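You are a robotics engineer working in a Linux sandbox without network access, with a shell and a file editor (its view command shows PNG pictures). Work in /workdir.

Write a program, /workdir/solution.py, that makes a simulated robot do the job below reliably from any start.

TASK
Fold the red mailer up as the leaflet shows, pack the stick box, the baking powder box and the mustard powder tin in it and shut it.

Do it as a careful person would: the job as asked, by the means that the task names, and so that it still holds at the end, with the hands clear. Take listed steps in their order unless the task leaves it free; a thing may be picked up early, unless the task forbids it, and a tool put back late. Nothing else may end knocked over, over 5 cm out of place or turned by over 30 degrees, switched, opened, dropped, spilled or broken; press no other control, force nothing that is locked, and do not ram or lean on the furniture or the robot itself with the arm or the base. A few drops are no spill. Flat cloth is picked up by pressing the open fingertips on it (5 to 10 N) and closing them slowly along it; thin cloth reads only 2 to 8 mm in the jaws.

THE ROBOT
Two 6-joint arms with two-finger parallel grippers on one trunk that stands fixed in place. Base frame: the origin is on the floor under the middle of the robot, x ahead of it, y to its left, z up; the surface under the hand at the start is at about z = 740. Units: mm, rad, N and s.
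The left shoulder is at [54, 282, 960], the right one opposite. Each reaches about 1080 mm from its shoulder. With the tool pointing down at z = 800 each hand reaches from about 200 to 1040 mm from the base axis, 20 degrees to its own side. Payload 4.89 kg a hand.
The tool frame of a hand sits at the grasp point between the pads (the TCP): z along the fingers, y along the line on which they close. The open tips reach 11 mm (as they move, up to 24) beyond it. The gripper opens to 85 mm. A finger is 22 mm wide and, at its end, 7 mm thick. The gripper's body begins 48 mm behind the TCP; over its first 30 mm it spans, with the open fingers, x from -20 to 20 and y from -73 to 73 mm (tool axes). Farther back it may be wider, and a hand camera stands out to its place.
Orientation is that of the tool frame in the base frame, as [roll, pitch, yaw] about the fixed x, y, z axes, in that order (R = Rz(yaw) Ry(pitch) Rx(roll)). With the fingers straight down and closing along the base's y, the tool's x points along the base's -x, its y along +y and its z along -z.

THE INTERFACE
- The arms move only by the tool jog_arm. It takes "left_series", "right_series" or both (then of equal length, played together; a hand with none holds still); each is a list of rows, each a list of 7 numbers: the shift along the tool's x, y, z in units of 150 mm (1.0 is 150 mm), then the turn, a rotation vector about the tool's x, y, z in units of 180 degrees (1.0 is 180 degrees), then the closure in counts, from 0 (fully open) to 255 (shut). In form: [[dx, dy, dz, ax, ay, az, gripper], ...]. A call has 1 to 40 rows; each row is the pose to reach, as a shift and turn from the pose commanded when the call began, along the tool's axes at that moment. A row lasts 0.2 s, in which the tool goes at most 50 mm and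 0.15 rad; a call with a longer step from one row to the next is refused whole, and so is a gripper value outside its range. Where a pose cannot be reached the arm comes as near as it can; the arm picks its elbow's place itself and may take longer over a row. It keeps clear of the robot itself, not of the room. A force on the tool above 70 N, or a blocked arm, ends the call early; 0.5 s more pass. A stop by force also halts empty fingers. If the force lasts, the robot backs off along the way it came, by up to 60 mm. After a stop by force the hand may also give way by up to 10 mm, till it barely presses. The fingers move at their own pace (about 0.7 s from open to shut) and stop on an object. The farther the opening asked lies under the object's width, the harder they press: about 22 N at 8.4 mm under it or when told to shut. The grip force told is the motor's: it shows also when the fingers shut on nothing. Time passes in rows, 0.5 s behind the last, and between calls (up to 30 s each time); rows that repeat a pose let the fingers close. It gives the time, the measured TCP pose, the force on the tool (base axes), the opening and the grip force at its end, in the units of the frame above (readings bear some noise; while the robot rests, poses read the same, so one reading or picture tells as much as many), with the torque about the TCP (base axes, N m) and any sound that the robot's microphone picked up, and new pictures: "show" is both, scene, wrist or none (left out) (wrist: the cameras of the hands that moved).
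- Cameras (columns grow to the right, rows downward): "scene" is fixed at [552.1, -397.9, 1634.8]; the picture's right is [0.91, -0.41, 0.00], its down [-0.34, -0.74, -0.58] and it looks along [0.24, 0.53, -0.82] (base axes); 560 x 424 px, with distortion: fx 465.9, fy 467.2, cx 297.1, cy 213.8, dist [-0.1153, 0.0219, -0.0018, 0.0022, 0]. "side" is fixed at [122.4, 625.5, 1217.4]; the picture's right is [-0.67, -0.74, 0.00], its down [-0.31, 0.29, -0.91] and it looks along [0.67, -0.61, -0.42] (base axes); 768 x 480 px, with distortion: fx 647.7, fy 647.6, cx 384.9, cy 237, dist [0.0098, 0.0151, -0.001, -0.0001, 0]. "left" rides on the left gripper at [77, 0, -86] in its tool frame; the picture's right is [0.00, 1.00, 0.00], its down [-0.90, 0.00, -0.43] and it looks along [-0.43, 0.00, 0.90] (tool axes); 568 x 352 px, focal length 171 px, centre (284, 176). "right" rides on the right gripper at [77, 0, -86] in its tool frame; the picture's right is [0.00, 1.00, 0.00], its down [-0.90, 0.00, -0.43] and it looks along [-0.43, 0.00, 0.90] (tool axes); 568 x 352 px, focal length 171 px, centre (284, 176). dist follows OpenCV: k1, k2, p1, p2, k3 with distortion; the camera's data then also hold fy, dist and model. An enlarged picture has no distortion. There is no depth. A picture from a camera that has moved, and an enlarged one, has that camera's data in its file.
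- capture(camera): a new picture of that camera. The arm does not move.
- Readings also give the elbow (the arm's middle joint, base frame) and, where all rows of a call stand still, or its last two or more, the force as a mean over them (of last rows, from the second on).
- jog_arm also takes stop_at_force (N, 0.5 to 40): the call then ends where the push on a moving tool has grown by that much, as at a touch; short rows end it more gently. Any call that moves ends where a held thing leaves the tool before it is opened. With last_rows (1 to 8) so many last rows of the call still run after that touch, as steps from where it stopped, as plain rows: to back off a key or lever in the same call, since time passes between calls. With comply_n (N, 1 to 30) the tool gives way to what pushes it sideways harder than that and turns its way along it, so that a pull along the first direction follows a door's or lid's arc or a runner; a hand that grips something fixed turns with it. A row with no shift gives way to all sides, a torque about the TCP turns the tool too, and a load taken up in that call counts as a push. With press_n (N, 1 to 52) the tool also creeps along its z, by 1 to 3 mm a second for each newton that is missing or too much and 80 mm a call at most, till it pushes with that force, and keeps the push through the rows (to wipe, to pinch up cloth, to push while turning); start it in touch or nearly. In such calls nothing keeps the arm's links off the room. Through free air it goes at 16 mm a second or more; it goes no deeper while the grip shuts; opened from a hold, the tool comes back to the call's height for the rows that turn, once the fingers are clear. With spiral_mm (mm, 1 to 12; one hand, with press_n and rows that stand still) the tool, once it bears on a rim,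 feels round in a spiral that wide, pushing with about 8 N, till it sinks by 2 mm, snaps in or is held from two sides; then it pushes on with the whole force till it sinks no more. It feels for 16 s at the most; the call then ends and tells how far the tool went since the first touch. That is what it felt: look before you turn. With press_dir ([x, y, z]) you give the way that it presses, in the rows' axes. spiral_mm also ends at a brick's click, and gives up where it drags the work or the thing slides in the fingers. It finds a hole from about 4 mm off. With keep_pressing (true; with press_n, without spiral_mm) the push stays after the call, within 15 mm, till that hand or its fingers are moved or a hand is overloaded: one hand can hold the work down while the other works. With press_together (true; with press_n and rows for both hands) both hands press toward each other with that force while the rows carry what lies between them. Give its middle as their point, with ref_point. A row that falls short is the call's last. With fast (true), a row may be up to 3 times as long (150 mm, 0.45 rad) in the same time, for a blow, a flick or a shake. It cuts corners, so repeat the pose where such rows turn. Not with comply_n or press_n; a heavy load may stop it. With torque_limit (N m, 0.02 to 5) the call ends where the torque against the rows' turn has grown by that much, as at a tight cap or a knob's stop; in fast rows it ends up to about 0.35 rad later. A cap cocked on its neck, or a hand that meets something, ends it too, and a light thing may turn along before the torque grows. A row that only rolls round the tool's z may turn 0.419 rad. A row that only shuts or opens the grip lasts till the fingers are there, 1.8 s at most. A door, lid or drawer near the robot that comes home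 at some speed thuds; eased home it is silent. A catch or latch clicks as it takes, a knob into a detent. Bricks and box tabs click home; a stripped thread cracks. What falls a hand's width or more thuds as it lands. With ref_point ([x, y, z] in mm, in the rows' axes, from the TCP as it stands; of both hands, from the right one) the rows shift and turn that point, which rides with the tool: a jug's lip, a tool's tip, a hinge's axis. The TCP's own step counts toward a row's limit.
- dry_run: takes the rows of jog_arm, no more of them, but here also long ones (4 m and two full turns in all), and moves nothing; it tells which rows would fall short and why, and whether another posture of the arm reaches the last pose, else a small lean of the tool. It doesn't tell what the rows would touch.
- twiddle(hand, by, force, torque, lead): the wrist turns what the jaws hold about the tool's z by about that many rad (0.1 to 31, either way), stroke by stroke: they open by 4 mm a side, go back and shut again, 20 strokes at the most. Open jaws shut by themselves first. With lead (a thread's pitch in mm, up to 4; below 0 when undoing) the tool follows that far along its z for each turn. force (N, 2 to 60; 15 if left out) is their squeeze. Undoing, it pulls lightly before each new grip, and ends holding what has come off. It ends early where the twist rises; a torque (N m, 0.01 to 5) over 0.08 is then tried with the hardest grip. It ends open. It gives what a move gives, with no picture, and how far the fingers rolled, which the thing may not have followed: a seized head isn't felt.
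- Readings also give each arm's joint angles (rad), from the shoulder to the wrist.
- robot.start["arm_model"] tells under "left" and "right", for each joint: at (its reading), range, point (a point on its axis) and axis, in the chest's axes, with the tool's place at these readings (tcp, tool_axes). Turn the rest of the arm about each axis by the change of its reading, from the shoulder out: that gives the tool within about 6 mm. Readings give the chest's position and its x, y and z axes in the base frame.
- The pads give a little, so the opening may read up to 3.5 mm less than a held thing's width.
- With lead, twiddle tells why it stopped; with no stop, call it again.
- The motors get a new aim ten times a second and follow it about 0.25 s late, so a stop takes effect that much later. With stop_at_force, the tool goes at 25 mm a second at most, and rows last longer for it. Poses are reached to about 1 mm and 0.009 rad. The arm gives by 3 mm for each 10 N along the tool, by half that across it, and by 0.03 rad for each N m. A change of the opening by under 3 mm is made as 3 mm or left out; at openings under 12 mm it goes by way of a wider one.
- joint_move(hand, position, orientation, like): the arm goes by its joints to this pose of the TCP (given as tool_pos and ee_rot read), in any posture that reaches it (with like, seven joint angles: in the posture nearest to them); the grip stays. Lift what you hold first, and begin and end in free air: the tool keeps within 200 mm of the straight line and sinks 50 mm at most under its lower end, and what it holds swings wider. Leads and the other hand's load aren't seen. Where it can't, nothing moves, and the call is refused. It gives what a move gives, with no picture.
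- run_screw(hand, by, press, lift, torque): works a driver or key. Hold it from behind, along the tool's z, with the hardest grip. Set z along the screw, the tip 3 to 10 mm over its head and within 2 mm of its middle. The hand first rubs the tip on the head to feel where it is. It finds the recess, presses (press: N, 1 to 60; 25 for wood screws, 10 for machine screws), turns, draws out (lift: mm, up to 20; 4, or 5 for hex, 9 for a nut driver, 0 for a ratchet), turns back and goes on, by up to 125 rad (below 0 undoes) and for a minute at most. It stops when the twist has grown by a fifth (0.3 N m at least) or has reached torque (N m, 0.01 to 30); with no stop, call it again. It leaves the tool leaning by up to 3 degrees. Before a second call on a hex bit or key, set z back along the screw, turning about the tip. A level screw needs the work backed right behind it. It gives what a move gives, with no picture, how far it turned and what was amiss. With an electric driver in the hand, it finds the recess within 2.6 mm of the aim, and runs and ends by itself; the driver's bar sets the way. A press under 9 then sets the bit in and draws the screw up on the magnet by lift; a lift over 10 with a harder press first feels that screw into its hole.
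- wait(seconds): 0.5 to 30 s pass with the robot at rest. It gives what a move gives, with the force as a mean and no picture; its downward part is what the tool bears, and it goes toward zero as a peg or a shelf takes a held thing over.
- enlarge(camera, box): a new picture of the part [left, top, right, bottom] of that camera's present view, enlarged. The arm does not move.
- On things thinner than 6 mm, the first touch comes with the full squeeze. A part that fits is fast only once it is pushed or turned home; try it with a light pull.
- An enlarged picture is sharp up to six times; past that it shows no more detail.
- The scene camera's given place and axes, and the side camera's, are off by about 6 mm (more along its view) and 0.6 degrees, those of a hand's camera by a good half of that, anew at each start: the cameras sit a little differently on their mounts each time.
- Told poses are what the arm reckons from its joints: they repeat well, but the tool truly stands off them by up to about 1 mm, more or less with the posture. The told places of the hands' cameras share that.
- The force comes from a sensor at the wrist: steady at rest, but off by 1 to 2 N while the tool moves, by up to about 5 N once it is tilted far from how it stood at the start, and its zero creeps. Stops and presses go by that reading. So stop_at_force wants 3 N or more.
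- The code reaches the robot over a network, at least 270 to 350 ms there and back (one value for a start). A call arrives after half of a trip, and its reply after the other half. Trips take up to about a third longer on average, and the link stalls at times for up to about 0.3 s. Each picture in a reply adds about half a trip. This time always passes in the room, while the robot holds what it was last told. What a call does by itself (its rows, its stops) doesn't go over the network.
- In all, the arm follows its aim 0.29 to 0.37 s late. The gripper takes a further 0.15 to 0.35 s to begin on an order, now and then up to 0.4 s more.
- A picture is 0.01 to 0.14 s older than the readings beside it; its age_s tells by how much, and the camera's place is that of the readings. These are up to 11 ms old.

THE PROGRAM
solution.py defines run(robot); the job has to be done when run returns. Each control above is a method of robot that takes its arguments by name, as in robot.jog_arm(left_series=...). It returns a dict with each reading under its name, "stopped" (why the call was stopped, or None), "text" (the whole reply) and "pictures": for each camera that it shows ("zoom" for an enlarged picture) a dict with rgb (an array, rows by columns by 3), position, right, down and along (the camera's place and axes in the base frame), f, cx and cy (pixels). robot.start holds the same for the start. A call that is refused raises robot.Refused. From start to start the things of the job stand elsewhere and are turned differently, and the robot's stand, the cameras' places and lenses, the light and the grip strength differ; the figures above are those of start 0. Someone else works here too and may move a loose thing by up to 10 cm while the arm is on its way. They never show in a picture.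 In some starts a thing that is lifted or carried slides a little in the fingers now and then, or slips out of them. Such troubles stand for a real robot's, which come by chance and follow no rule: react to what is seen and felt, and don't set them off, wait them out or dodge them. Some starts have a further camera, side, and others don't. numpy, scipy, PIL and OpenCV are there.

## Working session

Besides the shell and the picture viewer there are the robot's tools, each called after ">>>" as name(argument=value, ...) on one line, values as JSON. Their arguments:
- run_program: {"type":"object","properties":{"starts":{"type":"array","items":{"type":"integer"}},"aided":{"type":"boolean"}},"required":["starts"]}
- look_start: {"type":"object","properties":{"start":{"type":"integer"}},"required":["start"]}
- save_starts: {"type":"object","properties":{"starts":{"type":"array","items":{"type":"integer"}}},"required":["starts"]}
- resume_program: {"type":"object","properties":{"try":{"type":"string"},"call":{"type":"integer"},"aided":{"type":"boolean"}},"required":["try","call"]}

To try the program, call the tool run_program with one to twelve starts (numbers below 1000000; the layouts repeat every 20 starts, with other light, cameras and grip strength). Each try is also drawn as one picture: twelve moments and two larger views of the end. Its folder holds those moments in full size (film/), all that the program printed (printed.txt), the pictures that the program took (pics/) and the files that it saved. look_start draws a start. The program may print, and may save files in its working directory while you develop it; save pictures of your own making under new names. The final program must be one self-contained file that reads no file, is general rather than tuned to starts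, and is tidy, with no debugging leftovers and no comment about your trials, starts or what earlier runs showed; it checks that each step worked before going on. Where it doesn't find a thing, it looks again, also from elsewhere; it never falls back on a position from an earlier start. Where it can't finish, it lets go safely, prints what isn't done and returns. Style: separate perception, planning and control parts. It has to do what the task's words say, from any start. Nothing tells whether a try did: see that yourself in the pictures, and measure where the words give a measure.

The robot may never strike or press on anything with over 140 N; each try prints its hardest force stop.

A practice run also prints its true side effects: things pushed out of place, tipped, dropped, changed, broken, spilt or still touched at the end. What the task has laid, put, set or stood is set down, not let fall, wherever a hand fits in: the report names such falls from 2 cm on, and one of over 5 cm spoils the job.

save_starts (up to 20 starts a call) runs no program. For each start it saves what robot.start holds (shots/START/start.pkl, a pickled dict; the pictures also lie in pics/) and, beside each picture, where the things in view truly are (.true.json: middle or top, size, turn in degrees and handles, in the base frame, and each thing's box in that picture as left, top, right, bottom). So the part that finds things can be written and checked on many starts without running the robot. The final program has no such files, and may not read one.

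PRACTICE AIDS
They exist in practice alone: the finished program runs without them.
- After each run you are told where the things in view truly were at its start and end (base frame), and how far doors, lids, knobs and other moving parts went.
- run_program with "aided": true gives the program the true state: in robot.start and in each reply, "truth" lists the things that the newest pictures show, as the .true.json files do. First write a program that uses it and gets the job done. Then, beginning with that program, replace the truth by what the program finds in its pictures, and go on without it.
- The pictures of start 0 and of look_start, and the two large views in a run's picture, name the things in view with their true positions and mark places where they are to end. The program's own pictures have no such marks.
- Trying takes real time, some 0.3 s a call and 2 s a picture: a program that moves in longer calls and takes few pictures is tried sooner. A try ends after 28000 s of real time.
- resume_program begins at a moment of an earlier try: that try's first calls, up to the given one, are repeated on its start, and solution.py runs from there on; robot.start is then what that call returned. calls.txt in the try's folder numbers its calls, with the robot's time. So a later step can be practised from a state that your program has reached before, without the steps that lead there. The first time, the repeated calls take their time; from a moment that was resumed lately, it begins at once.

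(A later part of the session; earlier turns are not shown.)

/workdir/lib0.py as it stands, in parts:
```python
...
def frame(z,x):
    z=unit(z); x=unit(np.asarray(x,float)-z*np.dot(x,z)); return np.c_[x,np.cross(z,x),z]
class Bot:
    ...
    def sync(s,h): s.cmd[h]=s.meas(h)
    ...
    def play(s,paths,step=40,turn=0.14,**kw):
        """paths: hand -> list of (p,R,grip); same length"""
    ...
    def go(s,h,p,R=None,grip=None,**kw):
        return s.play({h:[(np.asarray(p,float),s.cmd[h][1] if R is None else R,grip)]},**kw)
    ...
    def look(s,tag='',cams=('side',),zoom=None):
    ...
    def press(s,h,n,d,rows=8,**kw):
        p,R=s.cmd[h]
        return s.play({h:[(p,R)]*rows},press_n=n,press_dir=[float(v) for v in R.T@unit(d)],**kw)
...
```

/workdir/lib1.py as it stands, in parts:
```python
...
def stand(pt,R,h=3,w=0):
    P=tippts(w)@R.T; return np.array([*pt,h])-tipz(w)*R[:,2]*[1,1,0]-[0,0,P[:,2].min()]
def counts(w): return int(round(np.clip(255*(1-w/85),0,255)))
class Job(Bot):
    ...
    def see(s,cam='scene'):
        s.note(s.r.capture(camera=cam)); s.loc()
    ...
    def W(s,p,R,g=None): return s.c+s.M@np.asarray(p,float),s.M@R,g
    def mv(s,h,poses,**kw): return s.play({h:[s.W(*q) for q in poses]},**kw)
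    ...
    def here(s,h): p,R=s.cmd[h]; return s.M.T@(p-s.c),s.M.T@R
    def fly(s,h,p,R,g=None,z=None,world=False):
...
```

```bash
cd /workdir; ls; cat mk.sh; cat lib0.py; cat model0.py
```

```text
am.py
d1.py
d2.py
exp.py
geo.py
kin.py
lay.py
lib0.py
lib1.py
mk.sh
model0.py
pics
rect.py
runs
shots
solution.py
start0
summ.py
view.py
#!/bin/sh
cd /workdir; cat lib0.py model0.py am.py lib1.py ${1:-exp.py} > solution.py
import numpy as np, cv2, time
from scipy.spatial.transform import Rotation as Rot
np.set_printoptions(precision=1,suppress=True,linewidth=200)
def unit(v):
    v=np.asarray(v,float); return v/np.linalg.norm(v)
def Rz(a): return Rot.from_rotvec([0,0,a]).as_matrix()
def rot(v): return Rot.from_rotvec(v).as_matrix()
def rvec(R): return Rot.from_matrix(R).as_rotvec()
DOWN=np.diag([-1.,1,-1])
def frame(z,x):
    z=unit(z); x=unit(np.asarray(x,float)-z*np.dot(x,z)); return np.c_[x,np.cross(z,x),z]
class Bot:
    def __init__(s,robot):
        s.r=robot; s.last=robot.start; s.grip={'left':0,'right':0}; s.cmd={}
        for h in s.grip:
            s.sync(h); s.grip[h]=0 if s.last[h+'_gripper_width']>80 else 255
        s.truth={}; s.note(robot.start)
    def note(s,r):
        if 'left_tool_pos' in r or 'right_tool_pos' in r: s.last={**s.last,**r}
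        if r.get('truth'): s.truth={}
        for t in r.get('truth',[]) or []: s.truth[t['name'].replace('red mailer ','')]=t
        return r
    def meas(s,h): return np.array(s.last[h+'_tool_pos'],float),Rot.from_euler('xyz',s.last[h+'_ee_rot']).as_matrix()
    def sync(s,h): s.cmd[h]=s.meas(h)
    def force(s,h): return np.array(s.last[h+'_wrist_force'])
    def play(s,paths,step=40,turn=0.14,**kw):
        """paths: hand -> list of (p,R,grip); same length"""
        hs=list(paths); n=len(paths[hs[0]]); cur={h:s.cmd[h] for h in hs}; rows={h:[] for h in hs}
        g={h:s.grip[h] for h in hs}
        for i in range(n):
            k=1
            for h in hs:
                p,R=paths[h][i][:2]
                k=max(k,int(np.ceil(np.linalg.norm(p-cur[h][0])/step-1e-9)),int(np.ceil(np.linalg.norm(rvec(cur[h][1].T@R))/turn-1e-9)))
            for h in hs:
                p,R=paths[h][i][:2]; p=np.asarray(p,float); p0,R0=cur[h]; w=rvec(R0.T@R)
                if len(paths[h][i])>2 and paths[h][i][2] is not None: g[h]=paths[h][i][2]
                for j in range(1,k+1): rows[h].append((p0+(p-p0)*j/k,R0@rot(w*j/k),g[h]))
                cur[h]=(p,R)
        N=len(rows[hs[0]]); i=0
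        while i<N:
            j=min(N,i+40)
            while j>i+1 and any(np.linalg.norm(rvec(s.cmd[h][1].T@r[1]))>2.8 for h in hs for r in rows[h][i:j]): j-=1
            a={}
            for h in hs:
                p0,R0=s.cmd[h]
                a[h+'_series']=[[*map(float,R0.T@(p-p0)/150),*map(float,rvec(R0.T@R)/np.pi),int(gg)] for p,R,gg in rows[h][i:j]]
            r=s.note(s.r.jog_arm(**a,**kw))
            for h in hs:
                s.cmd[h]=rows[h][j-1][:2]; s.grip[h]=rows[h][j-1][2]
            if r['stopped']:
                if 'as was asked' not in r['stopped']: print('  STOP',r['stopped'])
                for h in hs: s.sync(h)
                return r
            if 'short by' in r['text']: print('  SHORT',[l for l in r['text'].split('\n') if 'short by' in l])
            if 'press_n' in kw or 'short by' in r['text']:
                for h in hs: s.sync(h)
            i=j
        return r
    def go(s,h,p,R=None,grip=None,**kw):
        return s.play({h:[(np.asarray(p,float),s.cmd[h][1] if R is None else R,grip)]},**kw)
    def err(s,h):
        p,R=s.meas(h); return p-s.cmd[h][0],np.degrees(rvec(R@s.cmd[h][1].T))

    def look(s,tag='',cams=('side',),zoom=None):
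        for c in cams:
            if zoom is None: s.note(s.r.capture(camera=c))
            else:
                s.cams=getattr(s,'cams',dict(s.r.start['pictures']))
                if c not in s.cams: s.cams[c]=s.r.capture(camera=c)['pictures'][c]
                P=s.cams[c]; d=np.asarray(zoom[0])-P['position']; z=d@P['along']
                u=P['cx']+P['f']*(d@P['right'])/z; v=P['cy']+P['f']*(d@P['down'])/z; w=P['f']*zoom[1]/z; H,W=P['rgb'].shape[:2]; h=w*H/W
                u=np.clip(u,w,W-w); v=np.clip(v,h,H-h)
                s.truth={}; s.note(s.r.enlarge(camera=c,box=[int(u-w),int(v-h),int(u+w),int(v+h)]))
        m=s.truth.get('red mailer',{})
        ab=lambda n:''.join(w[0] for w in n.split()).upper()
        print(tag,m.get('centre'),m.get('yaw'),m.get('tilt'),' '.join(f"{ab(n)}={t['now']:.0f}" for n,t in sorted(s.truth.items()) if abs(t.get('now',0))>1))
    def press(s,h,n,d,rows=8,**kw):
        p,R=s.cmd[h]
        return s.play({h:[(p,R)]*rows},press_n=n,press_dir=[float(v) for v in R.T@unit(d)],**kw)
    def st(s,tag,h='right',ref=None):
        m=s.truth.get('red mailer',{}); ab=lambda n:''.join(w[0] for w in n.split()).upper()
        print(tag,'F',s.force(h),'' if ref is None else s.meas(h)[0]-ref,s.moved(m),' '.join(f"{ab(n)}={t['now']:.1f}" for n,t in sorted(s.truth.items()) if abs(t.get('now',0))>.5))

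    def moved(s,m):
        k=(m.get('centre'),m.get('yaw'),m.get('tilt'))
        if k==getattr(s,'_k',None): return ''
        s._k=k; return k
def mirror(poly,sx=1,sy=1): return np.array(poly,float)*[sx,sy]
def sym(half): h=np.array(half,float); return np.r_[h,mirror(h,-1)[::-1]]
EAR=[(95,59.5),(140,61),(150,66),(150,105),(122,120),(95,120)]
WING=[(87,125),(100,127),(122,138),(139,154),(149,171),(149,207),(90,225),(87,225)]
PANELS={'base':(None,None,None,sym([(98.3,-56.5),(98.3,56.5)])),
 'front':('base',(0,-56.5),(0,-1),sym([(95,-56.5),(95,-123)])),
 'back':('base',(0,56.5),(0,1),sym([(95,56.5),(95,123.5)])),
 'lid':('back',(0,123.5),(0,1),sym([(88,123.5),(88,233)])),
 'tuck':('lid',(0,233),(0,1),sym([(85,233),(85,271),(79,287),(63,293)]))}
for n,s in (('R',1),('L',-1)):
    PANELS['wing'+n]=('lid',(87*s,0),(s,0),mirror(WING,s))
    PANELS['fear'+n]=('front',(95*s,0),(s,0),mirror(EAR,s,-1))
    PANELS['bear'+n]=('back',(95*s,0),(s,0),mirror(EAR,s))
    PANELS['outer'+n]=('base',(98.3*s,0),(s,0),mirror([(98.3,-59),(165.3,-59),(165.3,59),(98.3,59)],s))
    PANELS['top'+n]=('outer'+n,(165.3*s,0),(s,0),mirror([(165.3,-56),(172.1,-56),(172.1,56),(165.3,56)],s))
    PANELS['inner'+n]=('top'+n,(172.1*s,0),(s,0),mirror([(172.1,-54),(238,-51),(238,51),(172.1,54)],s))
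def placement(name,ang):
    """(R,t): flat mailer coordinates -> folded"""
    par,piv,out,_=PANELS[name]
    if par is None: return np.eye(3),np.zeros(3)
    R0,t0=placement(par,ang); p=np.array([*piv,1.5]); R=rot(np.cross([*out,0],[0,0,1.])*np.radians(ang.get(name,0)))
    return R0@R,R0@(p-R@p)+t0
def on(name,ang,p): R,t=placement(name,ang); return np.asarray(p,float)@R.T+t
def tipz(w): return 11+np.sqrt(57.5**2-(w/2-5.5)**2)-44
```

```bash
cd /workdir; cat lib1.py; cat exp.py; cat kin.py; ls runs runs/025*
```

```text
class Arm:
    def __init__(s,m):
        k=[0,1,3,4,5,6]; s.q0=np.array(m['at'])[k]; s.lim=np.array(m['range'])[k]; s.P=np.array(m['point'])[k]+[0,0,960]; s.A=np.array([unit(m['axis'][i]) for i in k])
        s.p=np.array(m['tcp'])+[0,0,960]; s.R=Rot.from_matrix(np.array(m['tool_axes']).T).as_matrix()
    def fk(s,q):
        R=np.eye(3); t=np.zeros(3); P=[];A=[]
        for i in range(6):
            P.append(R@s.P[i]+t); A.append(R@s.A[i]); r=rot(s.A[i]*(q[i]-s.q0[i])); t=R@(s.P[i]-r@s.P[i])+t; R=R@r
        return R@s.p+t,R@s.R,np.array(P),np.array(A)
    def ik(s,p,R):
        q=np.array([.4,.6,1.6,2.2,1.57,0.]); lo,hi=s.lim.T.copy(); lo[5],hi[5]=-9,9; lo[4]=0.05
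        for it in range(100):
            pp,RR,P,A=s.fk(q); e=np.r_[p-pp,300*rvec(R@RR.T)]
            if np.linalg.norm(e)<.05: break
            J=np.r_[np.cross(A,pp-P).T,300*A.T]; d=np.linalg.solve(J.T@J+100*np.eye(6),J.T@e); d*=min(1,.3/np.abs(d).max())
            q=np.clip(q+d,lo,hi)
        q[5]=(q[5]+np.pi)%(2*np.pi)-np.pi
        return q,np.linalg.norm(e)
def lean(deg,az):
    a,b=np.radians([deg,az]); return -np.array([np.sin(a)*np.cos(b),np.sin(a)*np.sin(b),np.cos(a)])
def tool(deg,az,x): return frame(lean(deg,az),x)
def tippts(w=0):
    t=tipz(w); return np.array([(x,s*(y+w/2),t-z) for x in(-11,11) for s in (1,-1) for y,z in((0,0),(4.5,0),(7,6))],float)
def against(name,ang,pt,R,side=-1):
    Rp,t=placement(name,ang); n=Rp[:,2]*side; c=Rp@[*pt,1.5]+t+1.5*n
    P=(tippts()-[0,0,tipz(0)])@R.T; return c-n*(P@n).min()-tipz(0)*R[:,2]
def stand(pt,R,h=3,w=0):
    P=tippts(w)@R.T; return np.array([*pt,h])-tipz(w)*R[:,2]*[1,1,0]-[0,0,P[:,2].min()]
def counts(w): return int(round(np.clip(255*(1-w/85),0,255)))
class Job(Bot):
    def __init__(s,robot):
        Bot.__init__(s,robot); s.arm={h:Arm(m) for h,m in (robot.start.get('arm_model') or ARM_MODEL).items()}; s.all={}
        s.see()
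    def see(s,cam='scene'):
        s.note(s.r.capture(camera=cam)); s.loc()
    def loc(s):
        T=s.truth; m=T['red mailer']; s.c=np.array([*m['centre'][:2],740.]); a=np.radians(m['yaw'])
        P=[];Q=[]
        for n,t in T.items():
            k=NAMES.get(n)
            if k:
                par,piv,out,poly=PANELS[k]
                if k[:4] in('fron','back','oute'): P.append([*piv]); Q.append(t['pivot'][:2])
        if len(P)>=3:
            P=np.array(P);Q=np.array(Q); p=P-P.mean(0); q=Q-Q.mean(0); a=np.arctan2((p[:,0]*q[:,1]-p[:,1]*q[:,0]).sum(),(p*q).sum())
            s.c[:2]=(Q.mean(0)-Rz(a)[:2,:2]@P.mean(0)+s.c[:2])/2
        s.M=Rz(a)
    def ang(s): return {NAMES[n]:t['now'] for n,t in s.truth.items() if n in NAMES}
    def W(s,p,R,g=None): return s.c+s.M@np.asarray(p,float),s.M@R,g
    def mv(s,h,poses,**kw): return s.play({h:[s.W(*q) for q in poses]},**kw)
    def mv2(s,L,R,**kw): return s.play({'left':[s.W(*q) for q in L],'right':[s.W(*q) for q in R]},**kw)
    def here(s,h): p,R=s.cmd[h]; return s.M.T@(p-s.c),s.M.T@R
    def fly(s,h,p,R,g=None,z=None,world=False):
        if not world: p,R,_=s.W(p,R)
        p0,R0=s.cmd[h]; path=[]; a=p0.copy(); b=np.array(p,float)
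        if z is not None: a[2]=max(a[2],740+z); b[2]=max(b[2],740+z); path.append((a,R0))
        A=s.arm[h]; q0,_=A.ik(a,R0); q1,e=A.ik(b,R)
        if e>1 or abs(q1[5])>3.03: print('  IK',h,e,q1)
        for t in np.linspace(0,1,9)[1:-1]: path.append((a+(b-a)*t,A.fk(q0+(q1-q0)*t)[1],g))
        path+=[(b,R,g),(np.array(p,float),R,g)]
        r=s.play({h:path},step=48)
        if r['stopped'] and 'left the tool' in r['stopped']: return s.fly(h,p,R,g,z,True)
    def back(s,h,d,g=None):
        p,R=s.cmd[h]; q=p-d*R[:,2]
        for k in range(2):
            if not s.go(h,q,R,g)['stopped']: break
    def hold(s,h,pt,R,n=45,z=150,up=60,bias=(0,0)):
        p=stand(pt,R,5); s.fly(h,p-up*R[:,2],R,255,z); s.mv(h,[(p,R)]); f0=s.force(h); s.press(h,n,[0,0,-1])
        F=s.force(h)-f0-s.M@[*bias,0]; p,R=s.cmd[h]
        s.play({h:[(p+F*[.25,.25,0],R)]*5},press_n=n,press_dir=list(R.T@[0,0,-1.]),keep_pressing=True)
    def unhold(s,h,d=60):
        s.go(h,s.cmd[h][0]+[0,0,30],step=15); s.sync(h); s.back(h,d)
    def p(s,tag,h='right'):
        m=s.truth.get('red mailer',{})
        print(tag,'F',s.M.T@s.force(h),s.moved(m),' '.join(f'{k}={v:.0f}' for k,v in sorted(s.ang().items()) if abs(v)>1))
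    def pry(s,h,edge,inw,N,H,z=150,sg=1,dz=1.):
        inw=np.array([*inw,0.]); R=frame([0,0,-1],-sg*inw); off=R@[-11*sg,0,24.]; e=np.array([*edge,0.])
        s.fly(h,e-5*inw+[0,0,60]-off,R,255,z); s.mv(h,[(e-5*inw+[0,0,4]-off,R)])
        s.mv(h,[(e-5*inw-[0,0,5]-off,R)],stop_at_force=4,step=1)
        for n in [*range(6,N-3,8),N]: s.press(h,n,s.M@inw,rows=4)
        s.p('press',h); q=s.here(h)[0]; print(q+off-e)
        s.mv(h,[(q+[0,0,k],R) for k in np.arange(dz,H+.1,dz)],press_n=N,press_dir=[-sg,0,0]); s.p('lift',h); print(s.here(h)[0]+off-e)
        return R,off
NAMES={'front wall':'front','back wall':'back','lid':'lid','tuck flap':'tuck'}
for a,b in (('right','R'),('left','L')):
    NAMES.update({f'{a} front ear':'fear'+b,f'{a} back ear':'bear'+b,f'{a} outer wall':'outer'+b,f'{a} wall top':'top'+b,f'{a} inner wall':'inner'+b,f'{a} lid wing':'wing'+b})
def lid_pose(t):
    K=np.array([(20,60,5,70,190),(45,60,22,70,190),(70,58,32,70,190),(90,55,38,65,185),(120,40,35,40,138),(150,30,25,20,135)],float)
    l,az,X,Y=[np.interp(t,K[:,0],K[:,i]) for i in (1,2,3,4)]; R=tool(l,az,[-1,0,0])
    return against('lid',{'back':t},(X,Y),R),R
def front_pose(t):
    R=tool(np.interp(t,(40,90,150),(50,30,15)),-80,[0,-1,0])
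    return against('front',{'front':t},(-30,-56.5-np.interp(t,(40,90),(54,50))),R),R
def ear_pose(s,fb,t,wall=80):
    y=-1 if fb=='f' else 1; n=fb+'ear'+('R' if s>0 else 'L')
    az=np.interp(t,(0,60,160),(0,0,-22 if y>0 else 10)); R=tool(np.interp(t,(60,160),(50,44)),az if s>0 else 180-az,[0,-1,0])
    return against(n,{'front':wall,'back':wall,n:t},(s*(95+np.interp(t,(20,70),(44,37))),y*(56.5+13)),R),R

def both(b,tag):
    T={}
    for cam in ('scene','right','left'):
        b.note(b.r.capture(camera=cam)); T.update(b.truth)
    b.truth=T; b.p(tag)
def roll_pose(s,o,T,ro=50,ri=42,gap=0):
    k='R' if s>0 else 'L'; ang={'outer'+k:o,'top'+k:T/2,'inner'+k:T/2}
    A=on('outer'+k,ang,(s*(98.3+ro),-4,-gap)); B=on('inner'+k,ang,(s*(172.1+ri),-4,0))
    if B[2]<A[2]: A[2]=B[2]
    d=B-A; w=np.linalg.norm(d); l=min(np.arctan2(d[2],abs(d[0])),np.radians(66)); d=np.array([-s*np.cos(l),0,np.sin(l)]); z=np.array([-s*np.sin(l),0,-np.cos(l)]); R=frame(z,[0,-1,0])
    return A+d*w/2-tipz(w)*z,R,counts(w)
def ears(b,s,h,top=168):
    for fb in 'fb':
        p,R=ear_pose(s,fb,-25); b.fly(h,p+[90*s,0,50],R,255,z=200 if fb=='f' else 0); b.mv(h,[(p+[45*s,0,5],R),(p,R)],step=20)
        b.mv(h,[ear_pose(s,fb,x) for x in np.linspace(-25,top,24)],step=8); b.p(f'{fb} {top}',h)
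        b.mv(h,[ear_pose(s,fb,x) for x in np.linspace(top,70,9)],step=15); b.back(h,130); b.p('back',h)
def midhold(s): return (-18*s,0),tool(15,205 if s>0 else -25,[-.77*s,-.64,0])
def run(robot):
    b=Job(robot); b.p('start')
    b.unhold('left'); b.hold('right',(200,0),tool(25,0,[0,-1,0]),n=30,z=110); b.p('hold')
    ears(b,-1,'left')
    b.unhold('right'); b.fly('right',[450,-400,1000],DOWN,world=True); b.see(); b.p('ears')
    b.hold('left',*midhold(1),n=40,z=200,up=120); b.p('hold','left')
    s=1;k='R';h='right'
    R,off=b.pry(h,(238*s,-10),(-s,0),10,22)
    A=lambda T:{'top'+k:T/2,'inner'+k:T/2}
    ed=lambda t,d:(on('inner'+k,A(t),(238*s,-10,0))-[0,0,d]-off,R)
    b.mv(h,[ed(t,d) for t,d in ((30,1),(40,3),(50,6))],step=6); b.p('50')
    b.mv(h,[ed(t,d) for t,d in ((60,8),(70,10),(80,13))],step=6); b.p('80'); b.sync(h)
    for T in (100,130,160):
        b.mv(h,[(against('inner'+k,A(t),(222*s,-20),R),R) for t in (T-15,T)],step=8); b.p(f'{T}')
    b.mv(h,[(against('inner'+k,A(t),(222*s,-20),R),R) for t in (140,120,100)]+[(np.array([215*s,-20,55])-off,R)],step=15); b.p('rel'); b.sync(h)
    b.look('',zoom=(b.W((150,0,40),R)[0],150)); both(b,'end')
exec(open('/workdir/lib0.py').read()); exec(open('/workdir/model0.py').read()); exec(open('/workdir/lib1.py').read())
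import pickle
AM=pickle.load(open('/workdir/shots/0/start.pkl','rb'))['arm_model']
class Arm2:
    def __init__(s,m):
        k=[0,1,3,4,5,6]; s.q0=np.array(m['at'])[k]; s.lim=np.array(m['range'])[k]; s.P=np.array(m['point'])[k]+[0,0,960]; s.A=np.array([unit(m['axis'][i]) for i in k])
        s.p=np.array(m['tcp'])+[0,0,960]; s.R=np.array(m['tool_axes']).T; s.q=s.q0.copy()
    def fk(s,q):
        R=np.eye(3); t=np.zeros(3); P=[];A=[]
        for i in range(6):
            P.append(R@s.P[i]+t); A.append(R@s.A[i]); r=rot(s.A[i]*(q[i]-s.q0[i])); t=R@(s.P[i]-r@s.P[i])+t; R=R@r
        return R@s.p+t,R@s.R,np.array(P),np.array(A)
    def ik(s,p,R,q=None):
        q=(s.q if q is None else q).copy()
        for it in range(80):
            pp,RR,P,A=s.fk(q); e=np.r_[p-pp,300*rvec(R@RR.T)]
            if np.linalg.norm(e)<.05: break
            J=np.r_[np.cross(A,pp-P).T,300*A.T]; d=np.linalg.solve(J.T@J+100*np.eye(6),J.T@e); d*=min(1,.3/np.abs(d).max())
            q=np.clip(q+d,s.lim[:,0],s.lim[:,1])
        return q,np.linalg.norm(e)
    def balls(s,q):
        p,R,P,A=s.fk(q); out=[]
        def seg(a,b,r):
            for t in np.linspace(0,1,max(2,int(np.linalg.norm(b-a)/25))): out.append([*(a+(b-a)*t),r])
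        u=unit(P[1]-P[0])
        seg(P[1],P[2]+u*135,58); seg(P[2]+u*135,P[2],58); seg(P[2],P[3],45); seg(P[3]-u*15,P[4],42); seg(P[4]-A[4]*12,P[5],42); seg(P[5]-R[:,2]*12,p-R[:,2]*110,41)
        return np.array(out)
def hullpts(V,d=4):
    from scipy.spatial import ConvexHull
    V=np.array(V,float); H=ConvexHull(V); o=[]
    for a,b,c in V[H.simplices]:
        n=int(max(np.linalg.norm(b-a),np.linalg.norm(c-a),np.linalg.norm(c-b))/d)+1
        i,j=np.mgrid[:n+1,:n+1].reshape(2,-1); m=i+j<=n; o.append(a+np.outer(i[m]/n,b-a)+np.outer(j[m]/n,c-a))
    o=np.concatenate(o); return o[np.unique(np.round(o/d*1.3),axis=0,return_index=True)[1]]
import functools
@functools.lru_cache(None)
def gpts(w):
    t=tipz(w); h=w/2; ex=lambda L:[(sx*x,y,z) for x,y,z in L for sx in (1,-1)]
    ky=63+10*w/85; kz=-64+8*w/85
    f=np.r_[hullpts(ex([(11,h,t),(11,h+4.5,t),(11,h+7,t-6),(11,h+13,t-37),(11,h,t-37)]),3),
      hullpts(ex([(13,h+2,t-37),(13,h+13,t-37),(14,h+32,t-51),(14,ky,kz),(14,ky-6,kz-14),(14,30,-85),(19,20,-60),(19,h+3,t-48)]))]
    a=np.linspace(0,2*np.pi,16,endpoint=False); cyl=lambda r,z:[(r*np.cos(k),r*np.sin(k),z) for k in a]
    body=hullpts(cyl(37.5,-76)+cyl(40,-150)+ex([(20,25,-48),(20,-25,-48)]),6)
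    cam=hullpts([(x,y,z) for x,z in ((55,-95),(98,-75),(108,-97),(65,-120),(35,-140),(35,-125)) for y in (-23,23)],6)
    box=hullpts([(x,y,z) for x in (-35,-62) for y in (-20,20) for z in (-135,-170)],8)
    return np.r_[f,f*[1,-1,1],body,cam,box]
def polydist(poly,q):
    a=poly; b=np.roll(poly,-1,0); d=b-a; t=np.clip(((q[:,None]-a)*d).sum(-1)/(d*d).sum(-1),0,1)
    dist=np.linalg.norm(q[:,None]-a-t[...,None]*d,axis=-1).min(1); cr=d[:,0]*(q[:,None,1]-a[:,1])-d[:,1]*(q[:,None,0]-a[:,0])
    return np.where((cr>=0).all(1)|(cr<=0).all(1),0,dist)
def card_clear(P,ang):
    o={}
    for n,(_,_,_,poly) in PANELS.items():
        R,t=placement(n,ang); q=(P-t)@R; m=np.abs(q[:,2]-1.5)<30
        if m.any():
            d=np.hypot(polydist(poly,q[m,:2]),q[m,2]-1.5)-1.5; i=d.argmin()
            if d[i]<12: o[n]=(d[i],np.flatnonzero(m)[i])
    return o
ARM={h:Arm2(AM[h]) for h in AM}
def check(tag,hands,ang,c=(600,0),yaw=-90):
    """hands: name -> (tcp, R, width) in the mailer frame"""
    from scipy.spatial import cKDTree
    M=Rz(np.radians(yaw)); c=np.array([*c,740.]); s=tag.ljust(14); G={};B={}
    for h,(p,R,w) in hands.items():
        g=gpts(w); P=g@R.T+p; G[h]=P; q,e=Arm(AM[h]).ik(c+M@p,M@R)
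        ARM[h].q=q; b=ARM[h].balls(q); b[:,:3]=(b[:,:3]-c)@M; B[h]=b
        s+=f' | {h[0]} '+(f'IKERR {e:.0f} ' if e>.5 else '')+f'q={str(np.round(q[2:],1))} tab {P[g[:,2]<-20,2].min():.0f}/{(b[:,2]-b[:,3]).min():.0f} '+' '.join(f'{n}:{d:.0f}@{g[i,2]:.0f}' for n,(d,i) in card_clear(P,ang).items())
    if len(hands)==2:
        l,r=B['left'],B['right']; d=(np.linalg.norm(l[:,None,:3]-r[:,:3],axis=-1)-l[:,None,3]-r[:,3]).min()
        T={h:cKDTree(G[h]) for h in G}
        s+=f" | gg {T['left'].query(G['right'])[0].min():.0f} ga {min((T['left'].query(r[:,:3])[0]-r[:,3]).min(),(T['right'].query(l[:,:3])[0]-l[:,3]).min()):.0f} aa {d:.0f}"
    print(s)
runs:
002_start0
003_start0
004_start3
005_start3
006_start3
007_start3
008_start1
009_start1
010_start1
011_start1
012_start1
013_start3
014_start3
015_start3
016_start3
017_start3
018_start3
019_start3
020_start3
021_start3
022_start3
023_start3
024_start3
025_start3

runs/025_start3:
calls.txt
film
film.png
pics
printed.txt
solution.py
```

View /workdir/runs/025_start3/film.png

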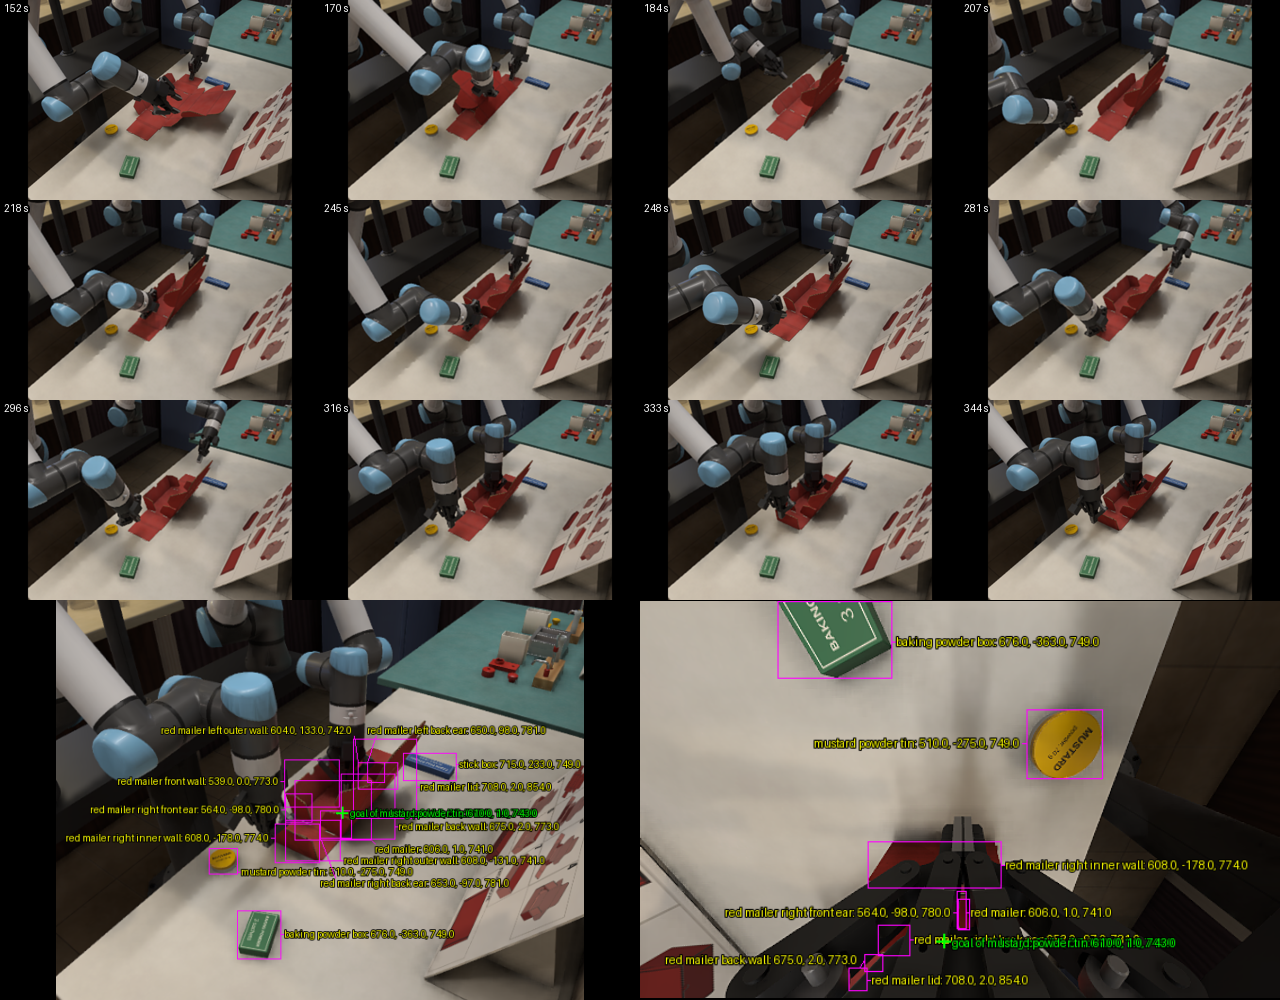

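```bash
cd /workdir; cat runs/025_start3/printed.txt; tail -8 runs/025_start3/calls.txt; ls runs/025_start3/pics | tail; nproc; free -g
```

```text
start F [-1.3 -0.1  2.1] ([606.0, 1.0, 741.0], -89.0, 0) bearL=-8 bearR=82 wingR=40
hold F [-0.9 -3.5 30.7] ([606.0, 1.0, 742.0], -89.0, 0) bearL=-8 bearR=82 fearR=83
f 168 F [ 1.  -0.5  0.3]  back=68 bearL=-8 bearR=82 fearL=164 fearR=83 front=72
back F [ 2.6 -1.9  0.2]  bearL=-8 bearR=82 fearL=86 fearR=83 wingR=40
b 168 F [ 1.3 -3.6  0.6] ([606.0, 1.0, 741.0], -89.0, 0) back=67 bearL=162 bearR=82 fearL=86 fearR=83
back F [ 2.6 -2.3  0.3] ([606.0, 1.0, 742.0], -89.0, 0) bearL=85 bearR=82 fearR=83 wingR=40
ears F [-0.6  0.5  0.1] ([606.0, 1.0, 741.0], -89.0, 0) back=67 bearL=85 bearR=82 fearL=86 front=72
hold F [-0.5 -5.4 40.6]  back=67 bearL=85 bearR=82 fearL=86 fearR=83 front=72
press F [11.1 -2.   2.8]  back=67 bearL=85 bearR=82 fearL=86 fearR=83 front=72
[-0.9 -0.4  0.2]
lift F [ 7.4 -1.1  1.6]  back=67 bearL=85 bearR=82 fearL=86 fearR=83 front=72 innerR=10 topR=10
[-4.1 -0.1 22.2]
50 F [ 6.6 -0.6  5.6]  back=67 bearL=85 bearR=82 fearL=86 fearR=83 front=72 innerR=34 topR=15
80 F [0.5 0.3 1. ]  back=67 bearL=85 bearR=82 fearL=86 fearR=83 front=72 innerR=68 outerR=3 topR=13 wingR=40
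100 F [1.5 1.4 0.9]  back=67 bearL=85 bearR=82 fearL=86 fearR=83 front=72 innerR=80 outerR=9 topR=14 wingR=40
130 F [ 1.  -0.3  0.9]  back=67 bearL=85 bearR=82 fearL=86 fearR=83 front=72 innerR=115 outerR=10 topR=13 wingR=40
160 F [0.2 0.3 1.1]  back=67 bearL=85 bearR=82 fearL=86 fearR=83 front=72 innerR=146 outerR=3 topR=11 wingR=40
rel F [-0.5  0.4  0.6]  back=67 bearL=85 bearR=82 fearL=86 fearR=83 front=72 innerR=75 topR=4
 [606.0, 1.0, 741.0] -89.0 0 BW=67 FW=72 LBE=85 LFE=86 RBE=82 RFE=83 RIW=75 RWT=4
end F [-0.5  0.4  0.6]  back=67 bearL=85 bearR=82 fearL=86 fearR=83 front=72 innerR=75 topR=4
140 336.8 s jog_arm
141 338.6 s jog_arm
142 341.6 s jog_arm
143 341.9 s capture
144 342.3 s enlarge
145 342.8 s capture
146 343.2 s capture
147 343.7 s capture
183_side.json
183_side.png
184_zoom.json
184_zoom.png
185_scene.json
185_scene.png
186_right.json
186_right.png
187_left.json
187_left.png
2
               total        used        free      shared  buff/cache   available
Mem:               3           0           3           0           0           3
Swap:              0           0           0
```

```bash
cd /workdir; cat > exp.py <<'EOF'
def run(robot):
    b=Job(robot); b.p('start'); h='right'; s=1; k='R'
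    R=frame([0,0,-1],[1,0,0])
    p0,R0=b.here(h); b.mv(h,[(p0+[0,0,70],R0)])
    for g in (230,200,170,140,110,80,50,20,0,75):
        b.play({h:[(*b.cmd[h],g)]*2}); print(g,b.last[h+'_gripper_width'],end='; ')
    print()
    b.fly(h,stand((100,0),R,80,60),R,75,z=0)
    b.mv(h,[(stand((100,0),R,50,60),R)],stop_at_force=4,step=3); b.p('touch'); print(b.here(h)[0])
    for w in (50,40,30,20,14):
        p,RR=b.cmd[h]; b.play({h:[(p,RR,counts(w))]*3},press_n=8); b.p(f'w{w}'); print(b.here(h)[0],b.last[h+'_gripper_width'])
    b.press(h,15,[0,0,-1],rows=6); b.p('15N'); print(b.here(h)[0])
    b.look('',zoom=(b.W((100,0,40),R)[0],120),cams=('scene',))
    b.go(h,b.cmd[h][0]+[0,0,60]); b.sync(h); b.see(); b.p('rel')
EOF
./mk.sh
```

```text
(no output)
```

>>> resume_program(try="025_start3", call=147, aided=true)

```text
start 3: the program ran to its end; ended at 399 s after 24 calls; force stops 0; side effects: gift box is still touched; picture: runs/026_start3/film.png
truly, at the start (base frame, mm): red mailer middle [589.0, -41.0, 741.0], turned -79.0 degrees; stick box middle [727.0, 240.0, 749.0], turned 179.0 degrees; red mailer inside top [593.0, -40.0, 743.0], turned -79.0 degrees; baking powder box middle [676.0, -363.0, 749.0], turned -67.0 degrees; mustard powder tin middle [510.0, -275.0, 749.0], turned 58.0 degrees; red mailer right inner wall middle [627.0, -243.0, 741.0], turned to 0.0 degrees (shut 90.0, open 0.0); red mailer left inner wall middle [550.0, 160.0, 741.0], turned to 0.0 degrees (shut 90.0, open 0.0); red mailer right front ear middle [524.0, -176.0, 741.0], turned to -0.0 degrees (shut 90.0, open 0.0); red mailer left back ear middle [653.0, 94.0, 741.0], turned to 0.0 degrees (shut 90.0, open 0.0); red mailer right wall top middle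 [621.0, -207.0, 741.0], turned to 0.0 degrees (shut 90.0, open 0.0); red mailer left wall top middle [557.0, 125.0, 741.0], turned to 0.0 degrees (shut 90.0, open 0.0); red mailer left lid wing middle [743.0, 102.0, 741.0], turned to 0.0 degrees (shut 90.0, open 0.0); red mailer left outer wall middle [564.0, 89.0, 741.0], turned to -0.0 degrees (shut 90.0, open 0.0); red mailer right outer wall middle [614.0, -171.0, 741.0], turned to -0.0 degrees (shut 90.0, open 0.0); red mailer left front ear middle [479.0, 60.0, 741.0], turned to -0.0 degrees (shut 90.0, open 0.0); red mailer right back ear middle [698.0, -142.0, 741.0], turned to 0.0 degrees (shut 90.0, open 0.0)
truly, at the end (base frame, mm): red mailer middle [606.0, 1.0, 741.0], turned -89.0 degrees; stick box middle [715.0, 233.0, 749.0], turned 180.0 degrees; red mailer inside top [610.0, 1.0, 743.0], turned -89.0 degrees; baking powder box middle [676.0, -363.0, 749.0], turned -67.0 degrees; mustard powder tin middle [510.0, -275.0, 749.0], turned 58.0 degrees; red mailer front wall middle [543.0, 0.0, 774.0], turned to 78.7 degrees (shut 90.0, open 0.0); red mailer right lid wing middle [678.0, -106.0, 864.0], turned to 36.0 degrees (shut 90.0, open 0.0); red mailer back wall middle [670.0, 1.0, 774.0], turned to 77.5 degrees (shut 90.0, open 0.0); red mailer left front ear middle [567.0, 97.0, 778.0], turned to 85.6 degrees (shut 90.0, open 0.0); red mailer left back ear middle [644.0, 98.0, 778.0], turned to 85.0 degrees (shut 90.0, open 0.0); red mailer right front ear middle [569.0, -98.0, 778.0], turned to 82.2 degrees (shut 90.0, open 0.0); red mailer right back ear middle [647.0, -97.0, 778.0], turned to 82.1 degrees (shut 90.0, open 0.0); red mailer left outer wall middle [605.0, 133.0, 742.0],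 turned to 0.1 degrees (shut 90.0, open 0.0); red mailer right inner wall middle [609.0, -178.0, 774.0], turned to 75.1 degrees (shut 90.0, open 0.0); red mailer lid middle [690.0, 2.0, 860.0], turned to -1.3 degrees (shut 90.0, open 0.0); red mailer right outer wall middle [608.0, -131.0, 742.0], turned to 0.0 degrees (shut 90.0, open 0.0)
truly, parts that move: red mailer right inner wall turns from 90 (shut) to 0 (open) degrees: 0 at the start, 0 to 146.4 on the way, 75.1 at the end; red mailer left inner wall turns from 90 (shut) to 0 (open) degrees: 0 at the start, 0 to 0.8 on the way, 0.5 at the end; red mailer right front ear turns from 90 (shut) to 0 (open) degrees: -0 at the start, -0 to 83 on the way, 82.2 at the end; red mailer left back ear turns from 90 (shut) to 0 (open) degrees: 0 at the start, -8.1 to 162 on the way, 85 at the end; red mailer right wall top turns from 90 (shut) to 0 (open) degrees: 0 at the start, -0.6 to 15.4 on the way, 3.5 at the end; red mailer left wall top turns from 90 (shut) to 0 (open) degrees: 0 at the start, -0.7 to 0 on the way, -0.5 at the end; red mailer left lid wing turns from 90 (shut) to 0 (open) degrees: 0 at the start, 0 to 0.1 on the way, 0.1 at the end; red mailer left outer wall turns from 90 (shut) to 0 (open) degrees: -0 at the start, -0 to 0.1 on the way, 0.1 at the end
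start F [-0.2  0.3  0.6] ([606.0, 1.0, 741.0], -89.0, 0) back=67 bearL=85 bearR=82 fearL=86 fearR=83 front=72 innerR=75 topR=4
230 8.0; 200 18.0; 170 28.0; 140 38.0; 110 48.8; 80 58.8; 50 68.8; 20 78.8; 0 84.8; 75 60.0; 
touch F [-0.7  0.1  1.5]  back=68 bearL=85 bearR=82 fearL=86 fearR=83 front=72 innerR=75 topR=4 wingR=40
[100.3  -0.2  86.3]
w50 F [-0.5  0.3  6.2]  back=78 bearL=85 bearR=82 fearL=86 fearR=83 front=80 innerR=75 topR=4 wingR=39
[100.6   0.2  81.4] 51.6
w40 F [-0.5  0.1  7. ]  back=83 bearL=85 bearR=82 fearL=86 fearR=83 front=85 innerR=75 topR=4 wingR=28
[100.3   0.2  80.1] 40.8
w30 F [-0.  -0.2  8.9]  back=85 bearL=85 bearR=82 fearL=86 fearR=83 front=88 innerR=75 topR=4 wingR=22
[100.2   0.5  79. ] 30.0
w20 F [-0.2  0.   7.2]  back=85 bearL=85 bearR=82 fearL=86 fearR=83 front=89 innerR=75 topR=4 wingR=20
[100.4   0.   78.1] 21.2
w14 F [-0.3 -1.4  9. ]  back=80 bearL=85 bearR=82 fearL=86 fearR=83 front=88 innerR=75 topR=4 wingR=35
[100.5   0.6  77.8] 14.0
15N F [ 0.3 -1.3 10.3]  back=86 bearL=85 bearR=82 fearL=86 fearR=83 front=92 innerR=75 topR=4 wingR=19
[100.3   0.1  73. ]
 [606.0, 1.0, 741.0] -89.0 0 BW=86 FW=92 LBE=85 LFE=86 RBE=82 RFE=83 RIW=75 RLW=18 RWT=4
rel F [-0.6  0.   0.1]  back=78 bearL=85 bearR=82 fearL=86 fearR=82 front=79 innerR=75 lid=-1 wingR=36
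```

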